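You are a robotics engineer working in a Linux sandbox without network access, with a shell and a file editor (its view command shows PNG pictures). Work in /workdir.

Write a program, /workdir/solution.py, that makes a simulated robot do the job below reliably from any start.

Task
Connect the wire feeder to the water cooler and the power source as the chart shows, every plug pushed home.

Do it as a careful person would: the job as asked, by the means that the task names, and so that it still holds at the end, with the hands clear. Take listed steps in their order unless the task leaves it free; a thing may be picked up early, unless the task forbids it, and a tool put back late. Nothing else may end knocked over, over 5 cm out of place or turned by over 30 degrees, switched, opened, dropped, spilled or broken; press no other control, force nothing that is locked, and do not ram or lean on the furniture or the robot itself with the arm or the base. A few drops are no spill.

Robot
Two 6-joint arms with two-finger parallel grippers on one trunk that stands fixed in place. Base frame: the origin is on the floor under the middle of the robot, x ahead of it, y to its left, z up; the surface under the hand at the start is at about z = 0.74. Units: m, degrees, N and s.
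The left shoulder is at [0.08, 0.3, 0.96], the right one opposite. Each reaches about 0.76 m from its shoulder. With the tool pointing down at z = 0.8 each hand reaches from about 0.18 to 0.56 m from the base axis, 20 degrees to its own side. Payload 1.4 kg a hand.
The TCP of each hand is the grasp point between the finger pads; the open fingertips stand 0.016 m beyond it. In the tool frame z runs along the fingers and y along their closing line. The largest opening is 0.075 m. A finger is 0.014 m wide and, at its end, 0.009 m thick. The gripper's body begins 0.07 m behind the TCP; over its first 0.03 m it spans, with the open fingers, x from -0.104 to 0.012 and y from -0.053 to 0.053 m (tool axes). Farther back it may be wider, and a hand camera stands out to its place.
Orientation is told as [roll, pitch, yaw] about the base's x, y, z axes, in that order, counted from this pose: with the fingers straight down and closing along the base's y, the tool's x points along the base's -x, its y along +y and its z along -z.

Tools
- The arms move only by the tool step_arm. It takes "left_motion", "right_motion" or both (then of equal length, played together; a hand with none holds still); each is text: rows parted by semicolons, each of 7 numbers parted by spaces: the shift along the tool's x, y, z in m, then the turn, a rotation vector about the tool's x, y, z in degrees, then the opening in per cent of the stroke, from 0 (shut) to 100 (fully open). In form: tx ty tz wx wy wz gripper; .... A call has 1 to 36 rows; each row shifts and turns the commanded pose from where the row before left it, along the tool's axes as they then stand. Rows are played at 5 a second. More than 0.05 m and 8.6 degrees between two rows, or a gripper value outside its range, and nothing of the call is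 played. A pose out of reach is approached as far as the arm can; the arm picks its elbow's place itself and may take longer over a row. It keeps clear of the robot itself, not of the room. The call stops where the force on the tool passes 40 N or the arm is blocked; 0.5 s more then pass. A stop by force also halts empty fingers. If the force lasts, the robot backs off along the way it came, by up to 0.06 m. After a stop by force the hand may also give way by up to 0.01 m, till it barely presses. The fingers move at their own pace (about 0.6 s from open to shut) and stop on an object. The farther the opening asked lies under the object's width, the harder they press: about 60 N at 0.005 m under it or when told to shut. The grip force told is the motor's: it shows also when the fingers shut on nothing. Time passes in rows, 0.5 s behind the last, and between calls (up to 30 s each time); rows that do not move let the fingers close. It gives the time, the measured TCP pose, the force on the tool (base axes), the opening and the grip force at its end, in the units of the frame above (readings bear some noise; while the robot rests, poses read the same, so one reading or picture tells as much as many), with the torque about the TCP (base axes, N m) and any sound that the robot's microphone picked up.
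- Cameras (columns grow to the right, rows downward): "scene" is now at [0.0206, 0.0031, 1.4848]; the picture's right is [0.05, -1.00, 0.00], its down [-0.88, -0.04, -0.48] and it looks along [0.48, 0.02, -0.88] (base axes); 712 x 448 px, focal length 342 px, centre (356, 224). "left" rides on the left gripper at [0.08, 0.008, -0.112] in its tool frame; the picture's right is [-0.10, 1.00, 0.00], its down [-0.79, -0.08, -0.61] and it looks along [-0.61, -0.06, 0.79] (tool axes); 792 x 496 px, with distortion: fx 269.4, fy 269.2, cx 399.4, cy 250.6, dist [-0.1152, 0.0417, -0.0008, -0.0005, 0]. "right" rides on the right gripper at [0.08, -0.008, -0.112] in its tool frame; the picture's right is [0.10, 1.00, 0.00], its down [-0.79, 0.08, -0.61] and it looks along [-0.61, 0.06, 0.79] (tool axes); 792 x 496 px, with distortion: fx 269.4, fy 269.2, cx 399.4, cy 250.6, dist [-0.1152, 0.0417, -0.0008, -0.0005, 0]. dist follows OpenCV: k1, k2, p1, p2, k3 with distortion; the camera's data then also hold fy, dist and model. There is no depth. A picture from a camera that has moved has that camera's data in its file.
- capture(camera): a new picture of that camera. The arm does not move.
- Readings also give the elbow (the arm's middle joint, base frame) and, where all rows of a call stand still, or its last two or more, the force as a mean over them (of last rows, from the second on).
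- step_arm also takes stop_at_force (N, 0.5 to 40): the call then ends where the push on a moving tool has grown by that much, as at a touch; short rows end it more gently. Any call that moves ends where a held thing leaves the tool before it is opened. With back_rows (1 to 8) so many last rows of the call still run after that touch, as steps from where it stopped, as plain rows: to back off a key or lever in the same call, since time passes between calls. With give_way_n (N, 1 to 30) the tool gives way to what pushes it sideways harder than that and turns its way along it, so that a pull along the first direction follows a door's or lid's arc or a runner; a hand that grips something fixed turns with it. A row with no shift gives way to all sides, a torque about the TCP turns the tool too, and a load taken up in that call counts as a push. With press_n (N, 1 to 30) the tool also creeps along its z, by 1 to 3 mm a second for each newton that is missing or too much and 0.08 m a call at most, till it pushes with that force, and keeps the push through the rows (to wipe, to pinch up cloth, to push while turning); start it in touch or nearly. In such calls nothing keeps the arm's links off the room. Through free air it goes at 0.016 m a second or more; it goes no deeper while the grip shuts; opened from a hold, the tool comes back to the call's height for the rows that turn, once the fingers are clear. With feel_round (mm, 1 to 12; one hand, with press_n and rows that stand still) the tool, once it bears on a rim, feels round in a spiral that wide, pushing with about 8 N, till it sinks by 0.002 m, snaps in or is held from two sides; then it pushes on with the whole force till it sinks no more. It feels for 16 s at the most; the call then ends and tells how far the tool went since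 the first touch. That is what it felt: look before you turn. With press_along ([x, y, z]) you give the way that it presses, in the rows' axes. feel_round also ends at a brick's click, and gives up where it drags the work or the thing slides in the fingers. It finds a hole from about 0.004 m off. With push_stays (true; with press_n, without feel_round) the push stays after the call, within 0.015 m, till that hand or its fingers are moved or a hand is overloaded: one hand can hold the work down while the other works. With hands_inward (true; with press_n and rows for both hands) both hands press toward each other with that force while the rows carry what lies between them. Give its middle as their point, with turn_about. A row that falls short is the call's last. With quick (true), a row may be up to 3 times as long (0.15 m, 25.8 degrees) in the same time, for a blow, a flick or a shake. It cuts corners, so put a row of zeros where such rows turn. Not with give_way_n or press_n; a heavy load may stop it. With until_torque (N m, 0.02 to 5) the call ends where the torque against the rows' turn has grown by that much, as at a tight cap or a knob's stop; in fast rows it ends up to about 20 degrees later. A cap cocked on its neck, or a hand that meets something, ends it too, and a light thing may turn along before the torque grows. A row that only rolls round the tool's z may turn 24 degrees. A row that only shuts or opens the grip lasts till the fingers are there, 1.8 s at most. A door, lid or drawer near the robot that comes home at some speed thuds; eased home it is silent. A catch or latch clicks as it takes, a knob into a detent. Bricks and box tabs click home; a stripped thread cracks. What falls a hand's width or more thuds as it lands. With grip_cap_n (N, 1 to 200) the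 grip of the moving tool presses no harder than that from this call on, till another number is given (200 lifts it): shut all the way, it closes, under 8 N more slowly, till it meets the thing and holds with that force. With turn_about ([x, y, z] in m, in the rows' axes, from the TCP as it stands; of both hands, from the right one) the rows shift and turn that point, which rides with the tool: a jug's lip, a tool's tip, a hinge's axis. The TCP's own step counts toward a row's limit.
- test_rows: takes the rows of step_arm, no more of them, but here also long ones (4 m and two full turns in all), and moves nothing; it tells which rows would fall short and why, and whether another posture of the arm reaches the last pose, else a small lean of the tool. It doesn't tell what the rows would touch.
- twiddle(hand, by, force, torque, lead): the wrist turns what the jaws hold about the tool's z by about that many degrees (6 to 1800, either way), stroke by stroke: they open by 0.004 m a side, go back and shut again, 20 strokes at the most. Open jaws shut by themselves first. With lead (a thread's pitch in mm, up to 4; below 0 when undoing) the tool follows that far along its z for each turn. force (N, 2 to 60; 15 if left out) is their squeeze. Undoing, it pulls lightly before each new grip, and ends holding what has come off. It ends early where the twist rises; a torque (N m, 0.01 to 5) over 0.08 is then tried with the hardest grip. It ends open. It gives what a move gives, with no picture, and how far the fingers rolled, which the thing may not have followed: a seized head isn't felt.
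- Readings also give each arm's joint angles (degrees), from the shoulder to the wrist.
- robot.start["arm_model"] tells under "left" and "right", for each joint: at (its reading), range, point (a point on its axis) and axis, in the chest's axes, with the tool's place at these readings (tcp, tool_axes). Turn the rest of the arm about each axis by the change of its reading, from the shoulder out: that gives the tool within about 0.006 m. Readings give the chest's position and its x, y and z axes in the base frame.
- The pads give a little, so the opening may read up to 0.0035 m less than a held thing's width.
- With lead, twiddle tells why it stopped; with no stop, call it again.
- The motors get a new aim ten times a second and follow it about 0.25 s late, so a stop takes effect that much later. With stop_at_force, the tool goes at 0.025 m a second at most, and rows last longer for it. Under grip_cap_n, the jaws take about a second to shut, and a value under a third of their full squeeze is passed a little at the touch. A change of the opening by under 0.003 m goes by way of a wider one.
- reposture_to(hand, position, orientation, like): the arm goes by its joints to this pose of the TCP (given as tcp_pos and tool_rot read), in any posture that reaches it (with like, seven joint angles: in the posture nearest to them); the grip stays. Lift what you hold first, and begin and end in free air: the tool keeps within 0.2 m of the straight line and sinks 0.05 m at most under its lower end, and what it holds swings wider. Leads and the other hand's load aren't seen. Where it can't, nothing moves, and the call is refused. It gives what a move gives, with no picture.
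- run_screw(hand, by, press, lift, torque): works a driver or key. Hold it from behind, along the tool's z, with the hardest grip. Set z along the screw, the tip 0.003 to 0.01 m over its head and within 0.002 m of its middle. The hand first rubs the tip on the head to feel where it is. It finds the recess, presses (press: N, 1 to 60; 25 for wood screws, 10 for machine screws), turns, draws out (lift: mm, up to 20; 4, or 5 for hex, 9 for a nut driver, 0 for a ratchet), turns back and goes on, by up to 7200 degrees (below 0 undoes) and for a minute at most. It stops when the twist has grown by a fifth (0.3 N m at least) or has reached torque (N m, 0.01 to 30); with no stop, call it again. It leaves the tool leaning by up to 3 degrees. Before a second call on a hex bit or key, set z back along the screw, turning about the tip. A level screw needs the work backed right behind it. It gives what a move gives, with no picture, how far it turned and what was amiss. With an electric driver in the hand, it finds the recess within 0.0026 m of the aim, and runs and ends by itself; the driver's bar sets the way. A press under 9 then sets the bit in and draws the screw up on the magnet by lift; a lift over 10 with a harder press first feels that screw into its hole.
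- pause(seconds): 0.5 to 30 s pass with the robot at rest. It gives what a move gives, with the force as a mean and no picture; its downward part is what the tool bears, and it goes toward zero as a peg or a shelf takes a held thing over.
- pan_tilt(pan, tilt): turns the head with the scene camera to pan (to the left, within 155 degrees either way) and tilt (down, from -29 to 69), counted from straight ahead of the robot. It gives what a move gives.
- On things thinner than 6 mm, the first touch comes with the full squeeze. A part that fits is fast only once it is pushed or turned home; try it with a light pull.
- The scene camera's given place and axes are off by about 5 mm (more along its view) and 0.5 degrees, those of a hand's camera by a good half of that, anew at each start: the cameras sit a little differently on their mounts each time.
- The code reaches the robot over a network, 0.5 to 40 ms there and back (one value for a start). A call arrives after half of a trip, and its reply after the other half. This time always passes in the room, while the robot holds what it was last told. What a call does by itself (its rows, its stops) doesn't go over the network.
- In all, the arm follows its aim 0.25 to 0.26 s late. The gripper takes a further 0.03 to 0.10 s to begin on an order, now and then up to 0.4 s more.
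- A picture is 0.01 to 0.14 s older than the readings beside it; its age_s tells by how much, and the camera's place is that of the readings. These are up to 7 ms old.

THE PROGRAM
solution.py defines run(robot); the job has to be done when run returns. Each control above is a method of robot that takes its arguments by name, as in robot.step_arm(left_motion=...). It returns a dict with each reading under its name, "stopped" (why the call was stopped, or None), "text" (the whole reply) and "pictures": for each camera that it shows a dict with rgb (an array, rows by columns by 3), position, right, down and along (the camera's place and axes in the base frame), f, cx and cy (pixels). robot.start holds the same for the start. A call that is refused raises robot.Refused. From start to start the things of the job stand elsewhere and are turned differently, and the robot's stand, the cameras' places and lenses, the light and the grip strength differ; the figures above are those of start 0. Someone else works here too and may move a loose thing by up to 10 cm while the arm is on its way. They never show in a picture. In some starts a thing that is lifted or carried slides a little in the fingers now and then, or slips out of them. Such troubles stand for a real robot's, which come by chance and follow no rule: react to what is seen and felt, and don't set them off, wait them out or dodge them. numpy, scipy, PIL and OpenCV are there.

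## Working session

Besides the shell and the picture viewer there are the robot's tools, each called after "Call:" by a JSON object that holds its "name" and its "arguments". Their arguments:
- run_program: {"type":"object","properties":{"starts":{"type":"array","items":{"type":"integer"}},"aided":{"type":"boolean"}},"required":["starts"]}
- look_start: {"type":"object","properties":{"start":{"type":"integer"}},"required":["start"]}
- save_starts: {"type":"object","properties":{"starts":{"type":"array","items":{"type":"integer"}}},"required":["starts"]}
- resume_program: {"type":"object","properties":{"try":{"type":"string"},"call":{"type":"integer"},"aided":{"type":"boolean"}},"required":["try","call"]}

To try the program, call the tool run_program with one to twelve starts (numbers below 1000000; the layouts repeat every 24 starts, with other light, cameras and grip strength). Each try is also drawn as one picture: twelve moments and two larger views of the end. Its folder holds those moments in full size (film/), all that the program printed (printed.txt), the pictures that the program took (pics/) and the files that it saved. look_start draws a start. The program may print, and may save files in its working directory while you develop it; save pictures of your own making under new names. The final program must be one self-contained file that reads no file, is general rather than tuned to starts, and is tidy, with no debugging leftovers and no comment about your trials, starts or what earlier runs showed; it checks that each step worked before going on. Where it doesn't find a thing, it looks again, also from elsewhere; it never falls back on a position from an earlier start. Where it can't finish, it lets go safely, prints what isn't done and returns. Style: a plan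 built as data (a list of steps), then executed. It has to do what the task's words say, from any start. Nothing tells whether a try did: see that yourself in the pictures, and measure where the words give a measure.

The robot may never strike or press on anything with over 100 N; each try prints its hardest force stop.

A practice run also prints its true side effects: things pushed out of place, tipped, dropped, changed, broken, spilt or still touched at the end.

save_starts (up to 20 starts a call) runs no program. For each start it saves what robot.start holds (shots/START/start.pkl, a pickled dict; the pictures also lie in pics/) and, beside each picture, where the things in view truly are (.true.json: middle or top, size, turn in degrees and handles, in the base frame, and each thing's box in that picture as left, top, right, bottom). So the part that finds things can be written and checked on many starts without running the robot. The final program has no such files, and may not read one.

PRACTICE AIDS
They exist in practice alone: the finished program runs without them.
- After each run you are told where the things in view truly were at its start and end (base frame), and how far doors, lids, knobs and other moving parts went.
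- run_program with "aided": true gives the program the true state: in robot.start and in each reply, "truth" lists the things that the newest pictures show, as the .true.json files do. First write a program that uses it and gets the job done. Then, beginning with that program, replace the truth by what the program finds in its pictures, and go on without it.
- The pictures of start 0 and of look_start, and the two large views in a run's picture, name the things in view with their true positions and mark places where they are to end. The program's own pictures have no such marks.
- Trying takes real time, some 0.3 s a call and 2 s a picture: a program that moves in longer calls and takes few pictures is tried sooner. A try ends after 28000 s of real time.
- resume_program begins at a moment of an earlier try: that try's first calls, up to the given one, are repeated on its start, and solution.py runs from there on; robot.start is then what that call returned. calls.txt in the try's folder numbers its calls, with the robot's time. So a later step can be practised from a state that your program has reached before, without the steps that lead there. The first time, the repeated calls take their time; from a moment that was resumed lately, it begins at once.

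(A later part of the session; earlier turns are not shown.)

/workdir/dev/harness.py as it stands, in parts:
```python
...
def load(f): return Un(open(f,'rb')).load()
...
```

View /workdir/start0/pics/000_scene.png

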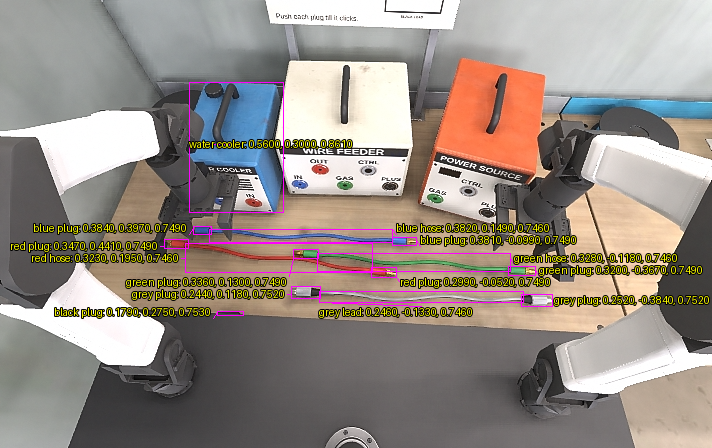

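```bash
cd /workdir; ls runs/013_start1 | head -20; ls runs/013_start1/pics | grep png | tr '\n' ' '; cat dev/grid.py; sed -n 1,70p runs/013_start1/printed.txt | cut -c1-200
```

```text
calls.txt
film
film.png
log.pkl
pics
printed.txt
snap_000_look.pkl
snap_000_step0.pkl
snap_005_look.pkl
snap_008_look.pkl
snap_009_step1.pkl
snap_010_look.pkl
snap_012_look.pkl
snap_018_look.pkl
snap_018_push.pkl
snap_026_step2.pkl
snap_030_look.pkl
snap_032_look.pkl
snap_038_look.pkl
snap_038_push.pkl
000_left.png 000_right.png 000_scene.png 004_scene.png 006_left.png 010_right.png 013_scene.png 016_left.png 023_left.png 038_scene.png 041_right.png 048_right.png 077_scene.png 080_right.png 088_scene.png 091_right.png 098_right.png 168_scene.png 170_right.png 172_scene.png 174_right.png 181_right.png 301_scene.png 303_left.png 309_left.png 345_scene.png 347_left.png 349_scene.png 351_left.png 353_scene.png 355_left.png 357_scene.png 359_left.png 361_scene.png 363_left.png 365_scene.png 367_left.png 369_scene.png 371_left.png 373_scene.png 375_left.png 377_scene.png 379_right.png 385_right.png 399_scene.png 401_right.png 407_right.png 422_scene.png 424_right.png 430_right.png 444_scene.png 446_right.png 448_scene.png 450_right.png 457_scene.png 459_right.png 464_scene.png 466_right.png 471_scene.png 473_right.png 479_right.png import sys,glob,os
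from PIL import Image, ImageDraw
# usage: grid.py run out cols scale names...
run=sys.argv[1]; out=sys.argv[2]; cols=int(sys.argv[3]); sc=float(sys.argv[4]); names=sys.argv[5:]
d=glob.glob(f'/workdir/runs/{run}*')[0]+'/pics/'
crop=os.environ.get('CROP')
ims=[]
for n in names:
    f=sorted(glob.glob(d+f'{n}*.png'))[0]
    im=Image.open(f).convert('RGB')
    if 'scene' not in f: im=im.rotate(180)
    if crop: im=im.crop(tuple(int(v) for v in crop.split(',')))
    im=im.resize((int(im.width*sc),int(im.height*sc)),Image.BICUBIC)
    ImageDraw.Draw(im).text((3,3),os.path.basename(f),fill=(255,255,0))
    ims.append(im)
W=max(i.width for i in ims);H=max(i.height for i in ims)
g=Image.new('RGB',(W*cols,H*((len(ims)+cols-1)//cols)))
for i,im in enumerate(ims): g.paste(im,(W*(i%cols),H*(i//cols)))
g.save('/workdir/dev/'+out)
[0 0s] == 0 get_bearings real 0 cpu 1
[0 0s] look left True drift [-0.2 -0.2  0. ] [ 0.04 -0.06 -0.07] [ 1.2 -0.7  0.8 -3.7  1.3 -1.6]
[0 0s] look right True drift [-0.3 -0.   0.1] [-0.   -0.14  0.05] [-0.2 -1.6  1.4 -6.4 -0.1  2.4]
[5 10s] look left True drift [-0.8  0.5  0.2] [ 0.43 -0.02  0.15] [ 0.5  0.1  0.2 -3.7  1.7 -2. ]
[8 16s] look right True drift [-1.   0.1  0.3] [-0.44 -0.15 -0.08] [-0.8 -1.3  1.3 -6.7 -0.6  1.9]
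[9 19s] == 1 connect blue feeder real 33 cpu 8
[10 19s] hold left ready at [ 0.454 -0.117] hd -87 s 0.053 lean 47 roll 15 m 14.0 match 0.39
[12 26s] look left True drift [ 0.5  0.6 -1.9] [ 0.55 -0.02  0.11] [ 0.3  0.5  0.  -3.5  1.9 -1.9]
[12 26s] aimed [0.5 0.7] 0.7 truth-est [  0.6 -14.8   0. ] yaw 178.0/-86.7 tilt 90
[15 31s] shut 0.0159 F [-1.1  1.   3.8] tool err [ 0.7  0.1 -1. ] [ 0.3 -0.8 -0.2]
[18 36s] look left True drift [-0.  -0.7  0.5] [ 0.19 -0.1  -0.12] [ 0.3  0.5 -0.  -3.5  1.9 -1.9]
[18 36s] in hand [0. 0. 0.] [0. 0. 0.] truth-est [-10.8  -1.2  -0.3] yaw 96.0/0.5 tilt 91
[18 36s] push roll 0
[19 38s]    tip [-6.5  1.3  1.6] [ 0.2 -0.5  0.4] F [-1.2  1.5  0.9]
[20 39s]    tip [-6.9  0.6  0.8] [0.2 0.2 0.2] F [-0.7 -0.5 -2.1]
[21 40s]    tip [ 6.   0.6 -2. ] [ 0.5  0.8 -0.4] F [-8.7  1.4  4.4]
[22 42s]    tip [ 7.   0.3 -0.4] [ 0.2  0.4 -0.4] F [-7.1  0.8 -0.1]
[23 43s]    tip [8.  0.4 0.4] [-0.   0.3 -0.3] F [-6.2 -0.2 -1.1]
[24 44s]    tip [9.5 0.4 0.9] [ 0.1  0.3 -0.3] F [-10.5   0.8  -1.9]
[25 46s]    | heard: snap
[25 46s]    tip [13.7  0.2  1.9] [-0.1 -0.1 -0.1] F [-11.1   0.1  -2.3]
[26 47s]    tip [10.3 -0.8 -1.1] [ 0.   0.5 -0.6] F [-2.7  1.7 -0.5]
[26 47s] == 2 connect green feeder real 74 cpu 14
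[30 52s] hold right ready at [0.379 0.091] hd 90 s 0.053 lean 47 roll 0 m 20.6 match 0.82
[32 58s] look right False drift [ 0. -0.  0.] [0. 0. 0.] [-0.8 -1.3  1.4 -6.7 -0.7  1.8]
[32 58s] aimed [12.   1.5] -1.2 truth-est [-12.9  11.6   0. ] yaw 176.0/88.7 tilt 90
[35 64s] shut 0.0159 F [-2.2 -4.2  9.5] tool err [ 3.8 -1.5  4.5] [ 0.1 -1.5 -0.1]
[38 68s] look right False drift [-0. -0.  0.] [0. 0. 0.] [-0.8 -1.3  1.4 -6.7 -0.7  1.8]
[38 68s] in hand [0. 0. 0.] [0. 0. 0.] truth-est [-21.9  -4.7  -3.9] yaw -93.0/1.2 tilt 90
[38 68s] push roll 0
[39 70s]    tip [-8.4 -1.6 -0.5] [-0.1 -0.1 -0.3] F [-1.2 -1.8  0. ]
[40 71s]    tip [-6.7  0.   0.1] [0.1 0.2 0.2] F [-1.3  0.  -0.3]
[41 73s]    tip [ 9.4 -0.5  1.6] [-0.2 -0.1 -0.2] F [-1.2  0.1  0.1]
[42 74s]    tip [10.9 -0.9  1.4] [-0.5  0.3 -0.2] F [-8.2 -1.1  1.3]
[43 75s]    tip [11.4 -0.8  1.6] [-0.5  0.3 -0.1] F [-9.8  1.2  0.9]
[44 76s]    tip [12.3 -0.8  1.5] [-0.   0.2 -0.1] F [-17.5  -3.3   3.2]
[45 78s]    tip [13.4 -1.2  2.2] [-0.1  0.5 -0.2] F [-17.9   0.8   2. ]
[46 79s]    tip [13.8 -0.8  2.5] [-0.2  0.6 -0.3] F [-21.5  -1.8   0.4]
[47 81s]    tip [ 9.7 -0.7  0.7] [-0.3  1.5  0.2] F [-1.   0.4  1. ]
[48 82s]    tip [-3.  -0.3  3.8] [-0.  -0.6 -0.4] F [ 2.3  1.4 -0.3]
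[49 83s]    tip [-5.6 -0.3  3.9] [-0.2 -0.4 -0.2] F [ 1.5  1.1 -0.9]
[50 84s]    tip [-7.1  0.2  3.1] [-0.   0.2  0. ] F [ 0.4 -0.  -0.7]
[51 85s]    tip [9.  0.4 3.8] [ 0.2 -0.  -0. ] F [1.  1.3 0.4]
[52 87s]    tip [12.1  2.3  5.6] [ 0.7 -0.6 -0.2] F [-1.9  0.7 -1.5]
[53 88s]    tip [16.   2.3  5.5] [ 0.9 -0.8 -0.1] F [-6.6  1.5 -1.5]
[54 89s]    tip [20.5  2.4  6.3] [ 1.5 -1.   0. ] F [-7.1  1.2 -5.2]
[55 90s]    tip [24.1  2.4  6.6] [ 1.1 -0.7  0. ] F [-15.   -1.   -1.3]
[56 92s]    | heard: snap
[56 92s]    tip [28.7  2.6  7. ] [ 1.2 -0.6 -0.2] F [-18.   -1.1  -3. ]
[57 94s]    tip [24.6  2.8  4.1] [1.2 0.1 0.4] F [-5.9 -3.4  0.9]
[57 94s] == 3 connect black feeder real 143 cpu 20
[61 99s] hold right ready at [0.253 0.24 ] hd 88 s 0.062 lean 46 roll 0 m 20.4 match 0.80
[63 105s] look right False drift [ 0. -0. -0.] [0. 0. 0.] [-0.8 -1.3  1.4 -6.7 -0.7  1.8]
[63 105s] aimed [3.8 1.7] 0.5 truth-est [-5.5 10.3  0. ] yaw -2.0/88.8 tilt 90
[66 110s]    | stopped in row 1 (right hand): the force on the tool passed its limit at 40 N (the readings are from after the stop); the commanded pose is now the measured one
black plug, feeder: the right arm stopped: stopped in row 1 (right hand): the force on the tool passed its limit at 40 N (the readings are from after the stop); the commanded pose is now the measured 
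[70 116s] hold right ready at [0.255 0.245] hd 87 s 0.062 lean 46 roll 0 m 19.9 match 0.73
[72 123s] look right False drift [ 0. -0. -0.] [0. 0. 0.] [-0.8 -1.3  1.4 -6.7 -0.7  1.8]
[72 123s] aimed [-9.9  2.2] 2.9 truth-est [7.9 8.6 0. ] yaw 178.0/89.7 tilt 90
[75 128s] shut 0.0244 F [-1.5 -5.   8.8] tool err [ 9.5 -2.4 10.4] [-0.4 -2.8 -0.2]
[78 134s] look right True drift [-0.6 -0.3 -0.2] [-0.36 -0.09 -0.03] [-0.8 -1.1  1.4 -6.9 -0.8  2. ]
[78 134s] in hand [0. 0. 0.] [0. 0. 0.] truth-est [-5.7 -2.1  0.2] yaw 55.0/1.2 tilt 91
[78 134s] push roll 0
[79 136s]    tip [-13.7  -3.2  -5.1] [-0.3  1.6 -0.1] F [-2.5  0.7  1.4]
[80 137s]    tip [-6.2  0.5  1. ] [0.  0.2 0.2] F [-3.3  0.2  0.8]
[81 138s]    tip [-6.5  0.4  0.2] [0.  0.2 0.2] F [-2.2 -0.7 -0.5]
[82 140s]    tip [ 3.2  0.7 -8.5] [-0.5  2.7  0.9] F [-12.9  -0.6   4.3]
[83 141s]    tip [-0.2  0.7  4.3] [-0.  -1.3 -0.3] F [ 0.   1.9 -3.7]
[84 142s]    tip [-3.2  0.   6.4] [ 0.5 -1.2 -0.1] F [ 2.7  2.2 -5.2]
[85 142s]    tip [-5.   0.   6.8] [ 0.3 -0.8 -0.2] F [-0.9  0.4 -4. ]
```

```bash
cd /workdir; timeout 500 python3 dev/e1.py 013 2>&1 | cut -c1-170
```

```text
est [ 0.502  0.252  0.001  0.52  -0.012  0.02   0.505 -0.289  0.019] true [0.49 0.25 0.   0.   0.   0.   0.   0.   0.  ]
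5 l 1 rot [ 0.9 -3.5 -0.3] q [ 36  14 128   1 115  29] dq [ 2.4 -1.5  1.4 -2.2  3.5  0. ] dp [-3. -6.  9.] 0.075
8 r 1 rot [ 1.1 -6.1  1.9] q [-31  14 130   0  69 -24] dq [-2.7 -4.4  4.8 -6.5 -2.2  0.9] dp [-4. 10. 17.] 0.075
12 l 1 rot [ 0.2 -4.2 -0.1] q [ 43  42  96   1  66 -39] dq [ 1.7 -0.7  1.4 -3.2  3.3 -1. ] dp [-0. -8.  4.] 0.031
18 l 1 rot [ 1.  -3.3 -0.4] q [ 36  27 129 -14 114  29] dq [ 2.3 -1.   1.5 -2.7  3.3 -0.3] dp [-2. -7.  8.] 0.016
32 r 1 rot [ 3.4 -7.1  1.8] q [-41  39  99  14 124  36] dq [-2.5 -3.4  5.9 -9.6 -2.2  0.8] dp [-5. 15.  9.] 0.032
38 r 1 rot [ 2.  -5.2  1.8] q [-44  38 110   1  60 -34] dq [-2.4 -3.1  5.1 -7.5 -2.2  0.9] dp [-6. 11. 14.] 0.016
63 r 1 rot [ 3.9 -4.8  1.8] q [-66  46  85  11 106  14] dq [-2.9 -1.7  2.7 -6.1 -2.9  1.1] dp [-13.  17.  11.] 0.039
72 r 1 rot [ 3.8 -4.8  1.8] q [-66  47  86  10 105  13] dq [-2.9 -1.5  2.7 -6.4 -3.   1.1] dp [-12.  17.  10.] 0.039
78 r 1 rot [ 1.1 -5.9  2. ] q [-31  28 132 -14  69 -25] dq [-2.6 -3.7  5.2 -7.5 -2.2  1. ] dp [-4. 10. 17.] 0.024
142 r 1 rot [ 3.  -3.9  1.9] q [-52  24 120  31  44 -56] dq [-3.5 -2.1  2.8 -3.9 -1.6 -2.1] dp [-8. 16.  4.] 0.038
146 r 1 rot [ 2.6 -4.7  1.8] q [-48  13 136  10  51 -54] dq [-3.6 -3.1  3.  -4.1 -2.4 -1.2] dp [-6. 14. 11.] 0.038
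152 r 1 rot [ 1.1 -6.   2. ] q [-31  28 131 -13  71 -26] dq [-2.6 -3.8  5.3 -7.5 -2.2  0.9] dp [-4. 10. 16.] 0.025
265 l 1 rot [-0.1 -3.3 -0.4] q [ 59  28 119  -7 109  43] dq [ 1.9 -0.2  0.4 -2.3  3.1 -0.9] dp [-3. -7.  5.] 0.039
271 l 1 rot [ 0.3 -3.  -1. ] q [ 57  56  72  28 124  50] dq [ 1.7 -0.2  0.9 -2.4  2.7 -0.6] dp [-4. -9.  3.] 0.025
307 l 1 rot [-0.3 -4.5  0. ] q [ 53  43  91   7  65 -21] dq [ 1.9 -0.2  1.1 -3.4  3.8 -0.8] dp [ -1. -10.   0.] 0.031
311 l 1 rot [-0.3 -4.3  0.1] q [ 52  43  90   8  64 -23] dq [ 1.9 -0.3  1.1 -3.4  3.7 -0.7] dp [ -1. -10.   0.] 0.031
315 l 1 rot [-0.3 -4.4 -0.1] q [ 53  44  89   7  65 -21] dq [ 1.8 -0.2  0.9 -3.2  3.7 -1. ] dp [ -1. -10.   0.] 0.031
319 l 1 rot [-0.4 -4.1  0. ] q [ 59  39 102  -6  78 -27] dq [ 1.8  0.2  0.2 -2.6  3.7 -1.2] dp [-1. -9.  3.] 0.031
323 l 1 rot [-0.4 -4.4 -0.1] q [ 53  44  91   7  64 -22] dq [ 1.8 -0.3  1.1 -3.3  3.6 -0.9] dp [-1. -9.  1.] 0.031
327 l 1 rot [-0.3 -4.3 -0. ] q [ 50  47  83  13  58 -19] dq [ 1.8 -0.6  1.4 -3.5  3.6 -0.6] dp [ -1. -10.  -0.] 0.031
331 l 1 rot [-0.4 -4.1 -0.1] q [ 59  39 102  -6  78 -27] dq [ 1.8  0.2  0.3 -2.7  3.6 -1.3] dp [-1. -9.  3.] 0.031
335 l 1 rot [-0.3 -4.4 -0.1] q [ 53  43  90   7  64 -22] dq [ 1.8 -0.2  1.  -3.1  3.7 -1. ] dp [ -1. -10.   1.] 0.031
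339 r 1 rot [ 4.1 -6.1  1.8] q [-54  42  95   9 120  27] dq [-2.8 -2.7  4.9 -8.5 -2.8  0.9] dp [-10.  15.  10.] 0.037
345 r 1 rot [ 1.5 -5.6  1.9] q [-38  24 118   3  64 -29] dq [-2.8 -3.7  4.8 -6.8 -2.4  0.8] dp [-7. 12. 15.] 0.022
360 r 1 rot [ 4.  -6.1  1.6] q [-54  41  96   7 118  24] dq [-2.7 -2.7  4.7 -8.3 -2.8  1. ] dp [-9. 15. 11.] 0.037
366 r 1 rot [ 1.5 -5.7  1.9] q [-37  24 118   3  65 -29] dq [-2.9 -3.7  4.9 -7.  -2.5  0.8] dp [-7. 12. 15.] 0.022
382 r 1 rot [ 3.9 -6.3  1.8] q [-50  45  89  15 123  21] dq [-2.6 -3.   5.3 -8.7 -2.5  1. ] dp [-8. 15.  9.] 0.037
388 r 1 rot [ 1.6 -5.7  1.9] q [-37  23 119   3  64 -29] dq [-2.9 -3.7  4.9 -7.  -2.5  0.8] dp [-7. 12. 15.] 0.022
403 r 1 rot [ 3.8 -6.1  1.7] q [-53  41  96   7 117  23] dq [-2.7 -2.7  4.6 -8.  -2.8  1.1] dp [-8. 15. 11.] 0.037
407 r 1 rot [ 3.9 -5.9  1.7] q [-56  39 102   0 111  26] dq [-2.8 -2.5  4.3 -7.9 -2.9  1.2] dp [-9. 15. 13.] 0.037
416 r 1 rot [ 4.  -5.1  1.9] q [-64  35 113 -13  95  29] dq [-3.1 -1.9  3.4 -7.1 -2.9  1.4] dp [-13.  14.  16.] 0.037
423 r 1 rot [ 4.  -6.4  1.9] q [-52  44  90  11 121  17] dq [-2.6 -2.9  5.3 -8.8 -2.6  1.2] dp [-9. 15.  9.] 0.037
430 r 1 rot [ 3.8 -5.6  1.8] q [-58  38 104  -2 107  22] dq [-2.8 -2.3  3.8 -7.2 -2.8  1.3] dp [-10.  15.  14.] 0.037
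436 r 1 rot [ 1.5 -5.6  1.9] q [-38  23 119   3  64 -29] dq [-2.7 -3.6  4.7 -6.7 -2.4  0.8] dp [-6. 12. 15.] 0.022
```

```bash
cd /workdir; python3 dev/grid.py 013 g.png 3 0.9 013_scene 038_scene 077_scene 345_scene 377_scene 444_scene
```

```text
(no output)
```

View /workdir/dev/g.png

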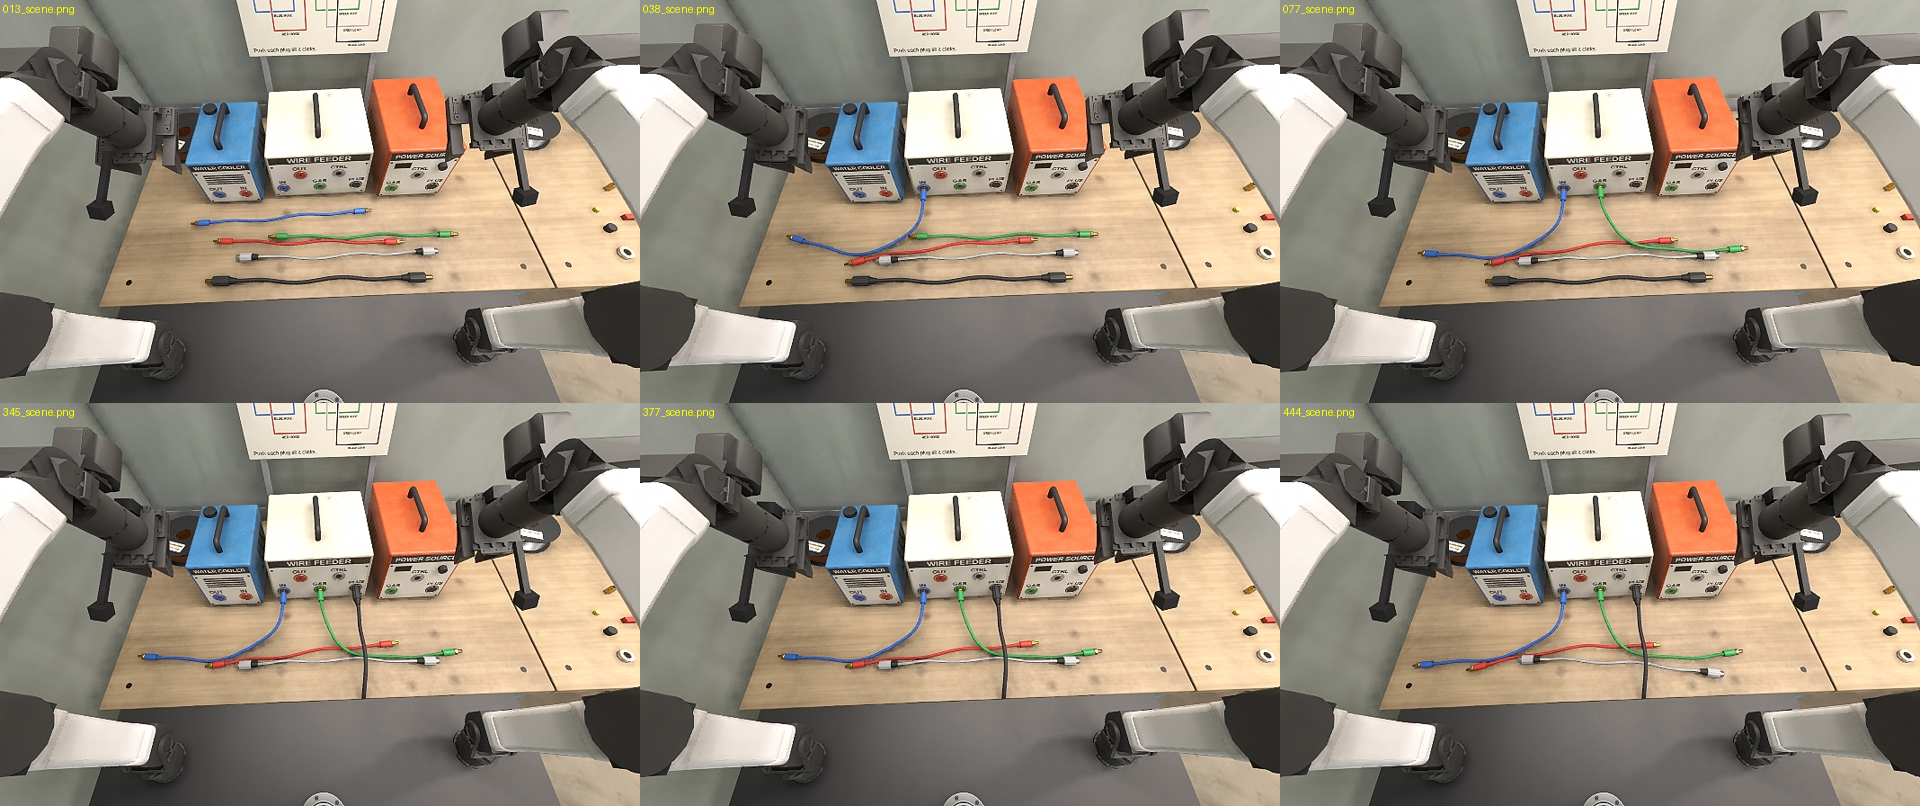

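```bash
cd /workdir; grep -n "snap" runs/013_start1/printed.txt; sed -n 70,100p runs/013_start1/printed.txt | cut -c1-150; echo ...; awk '/\[26[0-9] /,/\[307 /' runs/013_start1/printed.txt | cut -c1-150; tail -5 runs/013_start1/printed.txt | cut -c1-200
```

```text
20:[25 46s]    | heard: snap
48:[56 92s]    | heard: snap
273:[300 440s]    | heard: snap
[85 142s]    tip [-5.   0.   6.8] [ 0.3 -0.8 -0.2] F [-0.9  0.4 -4. ]
[86 144s]    tip [ 8.2  0.  -0.8] [-0.4  1.9  0.3] F [-11.2  -0.    2.7]
[87 146s]    tip [8.9 0.9 0.9] [0.  1.1 0.3] F [-4.   1.2 -4.8]
[88 147s]    tip [9.2 1.2 2.8] [0.1 0.6 0.1] F [-5.5  1.  -4.6]
[89 148s]    tip [10.5  1.1  4. ] [0.3 0.5 0.2] F [-7.5  3.6 -4.7]
[90 150s]    tip [11.5  1.2  5.2] [0.3 0.4 0.2] F [-12.9   2.5  -6.2]
[91 151s]    tip [13.6  1.4  5.6] [0.3 0.3 0.1] F [-20.9   0.   -3.6]
[92 153s]    tip [9.  1.8 2.9] [0.  1.4 0.3] F [ 2.9  0.9 -5.4]
[93 154s]    tip [6.4 2.7 8. ] [ 1.1 -3.  -0.5] F [ 11.9   2.  -13. ]
[94 155s]    tip [4.7 2.5 9.9] [ 1.4 -3.5 -0.4] F [ 20.7   2.3 -18.5]
[95 156s]    tip [3.1 1.1 8.2] [ 0.7 -2.5 -0.8] F [ 17.7   2.9 -13.6]
[96 157s]    tip [ 5.  -1.4 -4.6] [-0.9  1.9  0.4] F [-3.2 -0.   5.4]
[97 159s]    tip [ 1.1  1.2 -1.9] [-0.1  0.9  0.6] F [ 4.4  0.7 -3.8]
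[98 160s]    tip [ 1.7 -0.3  0.8] [-0.   0.  -0.1] F [ 4.3  1.2 -3.6]
[99 162s]    tip [ 2.5 -0.   2.8] [-0.2 -0.2 -0.1] F [-1.4  0.3 -3. ]
[100 163s]    tip [4.6 0.4 3.8] [-0.1 -0.3 -0.1] F [-6.3  0.6 -4.7]
[101 164s]    tip [8.4 0.2 5.2] [-0.2 -0.5 -0.3] F [-9.4  1.1 -1.5]
[102 166s]    tip [3.2 0.8 3.8] [-0.3  0.6  0.1] F [ 5.5  1.3 -1.5]
[103 167s]    tip [-24.2  -7.3 -14.7] [-2.6  4.2  0. ] F [ 0.7  0.4 -1.4]
[104 168s]    tip [-17.6  -0.3  -8.8] [-1.1  2.6  0.3] F [-3.8 -1.7  0.1]
[105 169s]    tip [-8.5  3.9 -0.8] [0.2 0.3 0.3] F [-1.9  1.1 -1.1]
[106 171s]    tip [ -4.8   3.2 -15.6] [-0.9  5.3  1.4] F [-14.1   0.5   2.6]
[107 172s]    tip [-5.3 -3.4 -3.9] [-0.1  0.1  0.3] F [-6.2  0.3 -2.1]
[108 173s]    tip [-5.3 -2.8  3. ] [-0.3 -0.7 -0.1] F [-4.2  1.9 -3.4]
[109 174s]    tip [-5.3 -2.9  3.4] [ 0.1 -0.7 -0.5] F [-6.4  1.4 -2.7]
[110 176s]    tip [ -1.8  -2.6 -11.2] [-0.6  4.2  0.7] F [-18.8   0.    1.2]
[111 177s]    tip [-3.3 -0.9  2.7] [-0.2 -0.5  0.3] F [-5.8  0.6 -2.5]
[112 178s]    tip [-4.  -0.5  8.3] [-0.  -0.9 -0.3] F [-7.8  1.  -4.2]
[113 178s]    tip [-4.  -0.5  9.3] [ 0.  -0.8 -0.4] F [-5.6  0.1 -2.4]
[114 180s]    tip [-0.6 -1.  -3.1] [-0.7  3.8  0.7] F [-20.9  -2.    1.9]
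[115 181s]    tip [-0.6  1.   2. ] [-0.3 -0.8 -0.1] F [-9.  -0.4 -1.4]
...
[263 391s] hold left ready at [ 0.34  -0.109] hd -15 s 0.062 lean 46 roll -15 m 8.0 match 0.64
[265 396s] look left True drift [ 0.1  0.8 -0.6] [ 0.42  0.07 -0.  ] [ 0.2  0.4  0.2 -3.4  2.  -1.9]
[265 396s] aimed [-4.5 -5.5] -1.0 truth-est [-12.8   0.3  11. ] yaw 79.0/-15.9 tilt 92
[268 400s] shut 0.0247 F [-1.2  1.1  5. ] tool err [6.1 0.1 3.3] [-0.1 -2.  -0.4]
[271 403s] look left True drift [-0.4  0.2 -0.3] [ 0.36  0.04 -0.08] [ 0.2  0.5  0.1 -3.4  2.  -2. ]
[271 403s] in hand [0. 0. 0.] [0. 0. 0.] truth-est [-24.4  -1.4   5.3] yaw 76.0/0.0 tilt 87
[271 403s] push roll 0
[272 404s]    tip [-7.8 -0.9 -0.2] [-0.   0.2 -0. ] F [-4.   2.8 -1.5]
[273 405s]    tip [-7.5  0.1 -0.3] [ 0.1 -0.1  0.1] F [ 0.4 -4.  -1.8]
[274 406s]    tip [-7.   0.3  0. ] [ 0.1 -0.1  0.1] F [-1.8  0.2 -2.7]
[275 408s]    tip [11.3 -0.8  1.1] [ 0.2  0.9 -0.7] F [-8.4  3.4 -0.6]
[276 409s]    tip [12.3 -0.3  2.6] [-0.1  0.6 -0.3] F [-7.1 -1.2 -0.6]
[277 410s]    tip [13.6  0.4  2.3] [-0.2  0.5 -0.2] F [-15.4   6.2  -0.3]
[278 412s]    tip [15.1  0.9  3.3] [-0.   0.5 -0.3] F [-15.7  -1.3  -1.2]
[279 413s]    tip [16.2  1.8  3.8] [ 0.2  0.4 -0.2] F [-18.8  -0.2  -0.8]
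[280 414s]    tip [17.3  2.3  3.8] [0.1 0.3 0. ] F [-21.   -2.    0.5]
[281 416s]    tip [11.2  0.5  1.2] [-0.1  2.1 -1. ] F [-3.9 -2.4 -3.2]
[282 417s]    tip [4.3 2.2 8.9] [-0.5 -2.6  1.3] F [ 1.1 -2.7 -1.5]
[283 418s]    tip [-4.9  0.6  4.8] [-0.  -0.4  0.2] F [ 0.2 -0.2 -0.8]
[284 419s]    tip [-7.3 -1.2  5. ] [-0.  -0.3 -0. ] F [ 0.8 -1.  -0.5]
[285 420s]    tip [ 9.8 -0.1 -0.4] [ 0.4  1.1 -0.2] F [-5.1  3.5 -0.5]
[286 422s]    tip [11.1  0.   1.8] [-0.1  0.2  0.2] F [-5.3  1.5 -2.2]
[287 423s]    tip [12.3  0.8  4.8] [ 0.3 -0.   0.1] F [-6.7 -1.4 -2.3]
[288 424s]    tip [13.8  1.7  5. ] [0.5 0.  0.3] F [-13.4   2.5  -1.1]
[289 426s]    tip [15.2  2.5  5.3] [0.6 0.2 0.6] F [-18.7   2.5  -1.8]
[290 427s]    tip [17.   3.6  5.4] [0.6 0.2 0.6] F [-23.2   1.8  -0.8]
[291 429s]    tip [10.3  3.8  2.6] [0.7 1.7 0.2] F [ 1.6 -4.9 -2.3]
[292 430s]    tip [-2.4 -0.4 -0.8] [-0.1 -1.1  0.2] F [ 2.  -3.2 -1.3]
[293 430s]    tip [-6.1  0.3 -0.8] [ 0.  -0.4  0.4] F [ 1.4 -1.5 -1.8]
[294 431s]    tip [-7.  -0.4 -0.9] [-0.2  0.   0. ] F [-3.4  5.6  0.5]
[295 433s]    tip [11.3 -0.9 -6.3] [ 0.5  1.2 -0.5] F [-7.2  7.4  1. ]
[296 434s]    tip [15.6  0.8 -3.4] [ 0.1 -0.   0.3] F [-1.1 -1.6 -2.4]
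[297 436s]    tip [19.3  1.4 -3.3] [0.2 0.2 0.2] F [-8.3  3.2 -3.7]
[298 437s]    tip [25.9  1.7 -2.6] [-0.2 -0.3  0.5] F [-7.  -1.1 -3.3]
[299 438s]    tip [29.9  2.4 -2.1] [0.  0.1 0.4] F [-9.4 -8.2 -1.5]
[300 440s]    | heard: snap
[300 440s]    tip [35.7  3.6 -1.9] [-0.2 -0.2  0.7] F [-14.6  -2.9  -2.9]
[301 441s]    tip [30.7  1.4 -4.7] [-0.   0.6  0.3] F [-1.4 -2.8 -0.9]
[301 441s] == 4 connect red feeder real 777 cpu 48
[305 447s] hold left ready at [ 0.351 -0.181] hd -85 s 0.053 lean 47 roll 0 m 18.4 match 0.55
[307 452s] look left True drift [ 0.8  1.4 -1.6] [ 0.53 -0.18  0.24] [ 0.3  0.5  0.1 -3.2  2.2 -1.9]
[543 833s]    tip [18.6 -1.7  1.7] [ 0.1  0.3 -0.1] F [-22.   -0.8   3.1]
[544 834s]    tip [19.4 -1.5  2. ] [ 0.4  0.3 -0.1] F [-29.1  -3.    2.7]
[545 836s]    tip [15.2 -1.3 -1. ] [0.4 1.2 0.2] F [-0.9  0.   0.9]
grey plug, feeder: the plug did not go in
[545 836s] seated 3 real 1391
```

```bash
cd /workdir; python3 -c "import mujoco" 2>&1; CROP=196,130,596,400 python3 dev/grid.py 013 g.png 3 1.6 023_left 048_right 098_right 181_right 309_left 385_right
```

```text
(no output)
```

View /workdir/dev/g.png

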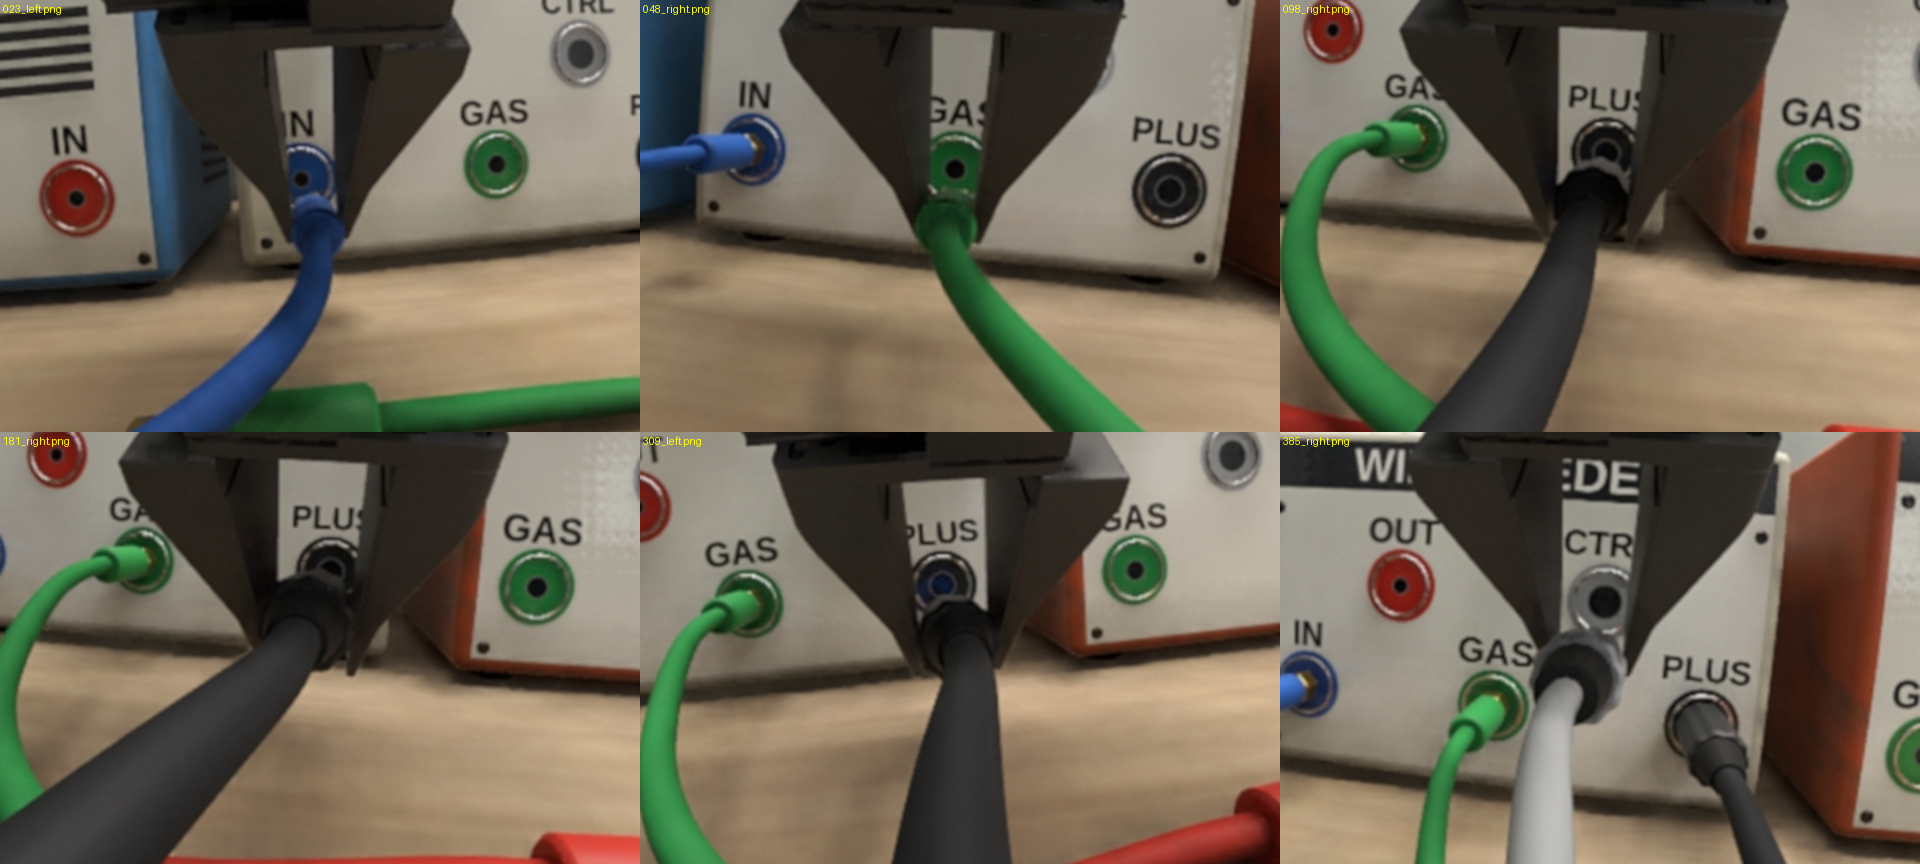

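```bash
cd /workdir; cat dev/c1.py | head -60; cat dev/c4.py; python3 - <<'E'
import json,glob,collections
c=collections.Counter()
for f in glob.glob('shots/*/pics/*.true.json'):
    d=json.load(open(f)); d=d if isinstance(d,list) else d.get('things',d)
    for t in d: c[(f.split('_')[-1][:5],t['name'])]+=1
print(sorted(c.items()))
E
```

```text
import sys,time,json; sys.path.insert(0,'/workdir/dev')
from sol import *; import pickle; from xl import rpy
from PIL import Image
def setup(n):
    s=pickle.load(open(f'/workdir/shots/{n}/start.pkl','rb'))
    T={h:Pose(np.array(s[h+'_tcp_pos']),rpy(s[h+'_tool_rot'])) for h in SIDES}
    V={k:View(k,p) for k,p in s['pictures'].items()}
    C=Calibration({h:T[h].inverse()@V[h].read for h in SIDES})
    v=V['scene']; v.mark_trunk()
    for h in SIDES: v.mark_balls(*arm_balls(h,backward(h,T[h]),0.075))
    v.classify(); ok=C.find_machines(v); ok2=C.update(v,v.robot)
    return s,T,V,C,ok,ok2
def truth(n,cam='scene'):
    T=json.load(open(f'/workdir/shots/{n}/pics/000_{cam}.true.json')); return T.get('things',T) if isinstance(T,dict) else T
def overlay(v,C,sc=1):
    im=np.clip(v.rgb*np.where(v.robot,0.6,1)[...,None]+v.robot[...,None]*np.array([50,0,50]),0,255).astype(np.uint8)
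    im=cv2.resize(im,None,fx=sc,fy=sc,interpolation=cv2.INTER_CUBIC)
    for m in MACHINES:
        uv,ok=v.project(C.panel(m).points(EDGES[m][:,0]))
        for p in ((uv[ok]+.5)*sc).astype(int): im[p[1],p[0]]=(0,255,0)
    return im
if __name__=='__main__':
    ims=[];out={}
    for n in range(24):
        t=time.time(); s,T,V,C,ok,ok2=setup(n); err=[]
        for th in truth(n):
            for m,k in(('cooler','water cooler'),('feeder','wire feeder'),('power','power source')):
                if th['name']==k:
                    a=(th['yaw']+90)*DEG; p=np.array(th['centre'][:2])-th['size'][1]/2*np.array([np.cos(a),np.sin(a)])
                    err.append((m,th['size'][:2],np.round((C.panel(m).at[:2]-p)*1e3),round((C.panel(m).heading-a)/DEG,1)))
        res=[]
        for h in SIDES:
            v=V[h]; m=C.fit_mount(v,0.075); v.mark_hand(C.mount[h],0.075); v.pose=C.camera(v); v.classify(); res.append((m,C.update(v,v.robot,True)))
        print(n,ok,ok2,res,np.round(time.time()-t,1),err,np.round(C.state[15:21]/DEG,1),np.round(C.state[24:30]/DEG,1))
        ims.append([overlay(V[k],C) for k in('scene','left','right')]); out[n]=C
    pickle.dump((ims,out),open('/workdir/dev/c1.pkl','wb'))
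def lookmap(v):
    col=dict(red=(255,0,0),green=(0,200,0),blue=(0,80,255),brass=(255,220,0),light=(255,255,255),dark=(160,0,200),wood=(90,60,30))
    im=sum(v.looks[k][...,None]*np.array(c,np.float32) for k,c in col.items())
    im[v.robot>0]*=0.4
    return np.clip(im,0,255).astype(np.uint8)
import sys; sys.path.insert(0,'/workdir/dev')
from c1 import *
import os
def views():
    if os.path.exists('/workdir/dev/views.pkl'): return pickle.load(open('/workdir/dev/views.pkl','rb'))
    _,out=pickle.load(open('/workdir/dev/c1.pkl','rb')); R={}
    for n in range(24):
        s,T,V,C,_,_=setup(n); C=out[n]
        for k,v in V.items():
            v.pose=C.camera(v); v.robot[:]=0; v.mark_trunk()
            if k!='scene': v.mark_hand(C.mount[k],0.075)
            for h in SIDES:
                if h!=k: c,r=C.balls(h,C.joints(h,C.true_tool(h,T[h])),0.075); v.mark_balls(c,r+0.008)
            R[n,k]=(v.pose,v.robot,C)
    pickle.dump(R,open('/workdir/dev/views.pkl','wb')); return R
def view(n,k,R):
    s=pickle.load(open(f'/workdir/shots/{n}/start.pkl','rb')); v=View(k,s['pictures'][k]); v.pose,v.robot,C=R[n,k]; v.classify(); return v,C
if __name__=='__main__':
    R=views(); D={}
    for (n,k) in R:
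        if k!=sys.argv[1]: continue
        v,C=view(n,k,R); B=Bench(v,C); allT=[x for cam in('scene','left','right') for x in truth(n,cam)]
        for col,lead in LEADS.items():
            tp=[np.array(x['centre']) for x in allT if x['name']==col+' plug']
            for p,m in B.plugs(lead):
                c=p.at-p.ahead*lead.length/2; d=min([np.linalg.norm((c-x)[:2]) for x in tp]+[9])
                if d<0.02 and m>0.15:
                    S=B.sighting(lead,p,m); pts=S.spine.at[S.behind>lead.length][:12]
                    uv,ok=v.project(pts); ok&=~(sample(B.hidden.astype(np.uint8),uv)>0)
                    if ok.sum()>5: D.setdefault((col,'cable'),[]).append(np.median(sample(v.tint,uv[ok]),0))
                    for a,b,r1,r2,look in lead.parts[:-1]:
                        uv,ok=v.project(p.points([(-x*MM,0,0) for x in np.linspace(a+3,b-3,5)]))
                        D.setdefault((col,f'{look}{a}'),[]).append(np.median(sample(v.tint,uv),0))
    for key,x in sorted(D.items()):
        x=np.array(x); print(key,len(x),*(np.round(np.percentile(x[:,i],[5,50,95]),2) for i in range(3)))
[(('left.', 'black lead'), 24), (('left.', 'black plug'), 47), (('left.', 'blue hose'), 24), (('left.', 'blue plug'), 48), (('left.', 'green hose'), 24), (('left.', 'green plug'), 48), (('left.', 'grey lead'), 24), (('left.', 'grey plug'), 48), (('left.', 'power source'), 3), (('left.', 'red hose'), 24), (('left.', 'red plug'), 48), (('left.', 'water cooler'), 21), (('left.', 'wire feeder'), 1), (('right', 'black lead'), 24), (('right', 'black plug'), 47), (('right', 'blue hose'), 24), (('right', 'blue plug'), 48), (('right', 'green hose'), 24), (('right', 'green plug'), 48), (('right', 'grey lead'), 24), (('right', 'grey plug'), 48), (('right', 'power source'), 3), (('right', 'red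 hose'), 24), (('right', 'red plug'), 48), (('right', 'water cooler'), 21), (('right', 'wire feeder'), 1), (('scene', 'black lead'), 24), (('scene', 'black plug'), 47), (('scene', 'blue hose'), 24), (('scene', 'blue plug'), 48), (('scene', 'green hose'), 24), (('scene', 'green plug'), 48), (('scene', 'grey lead'), 24), (('scene', 'grey plug'), 48), (('scene', 'power source'), 3), (('scene', 'red hose'), 24), (('scene', 'red plug'), 48), (('scene', 'water cooler'), 21), (('scene', 'wire feeder'), 1)]
```

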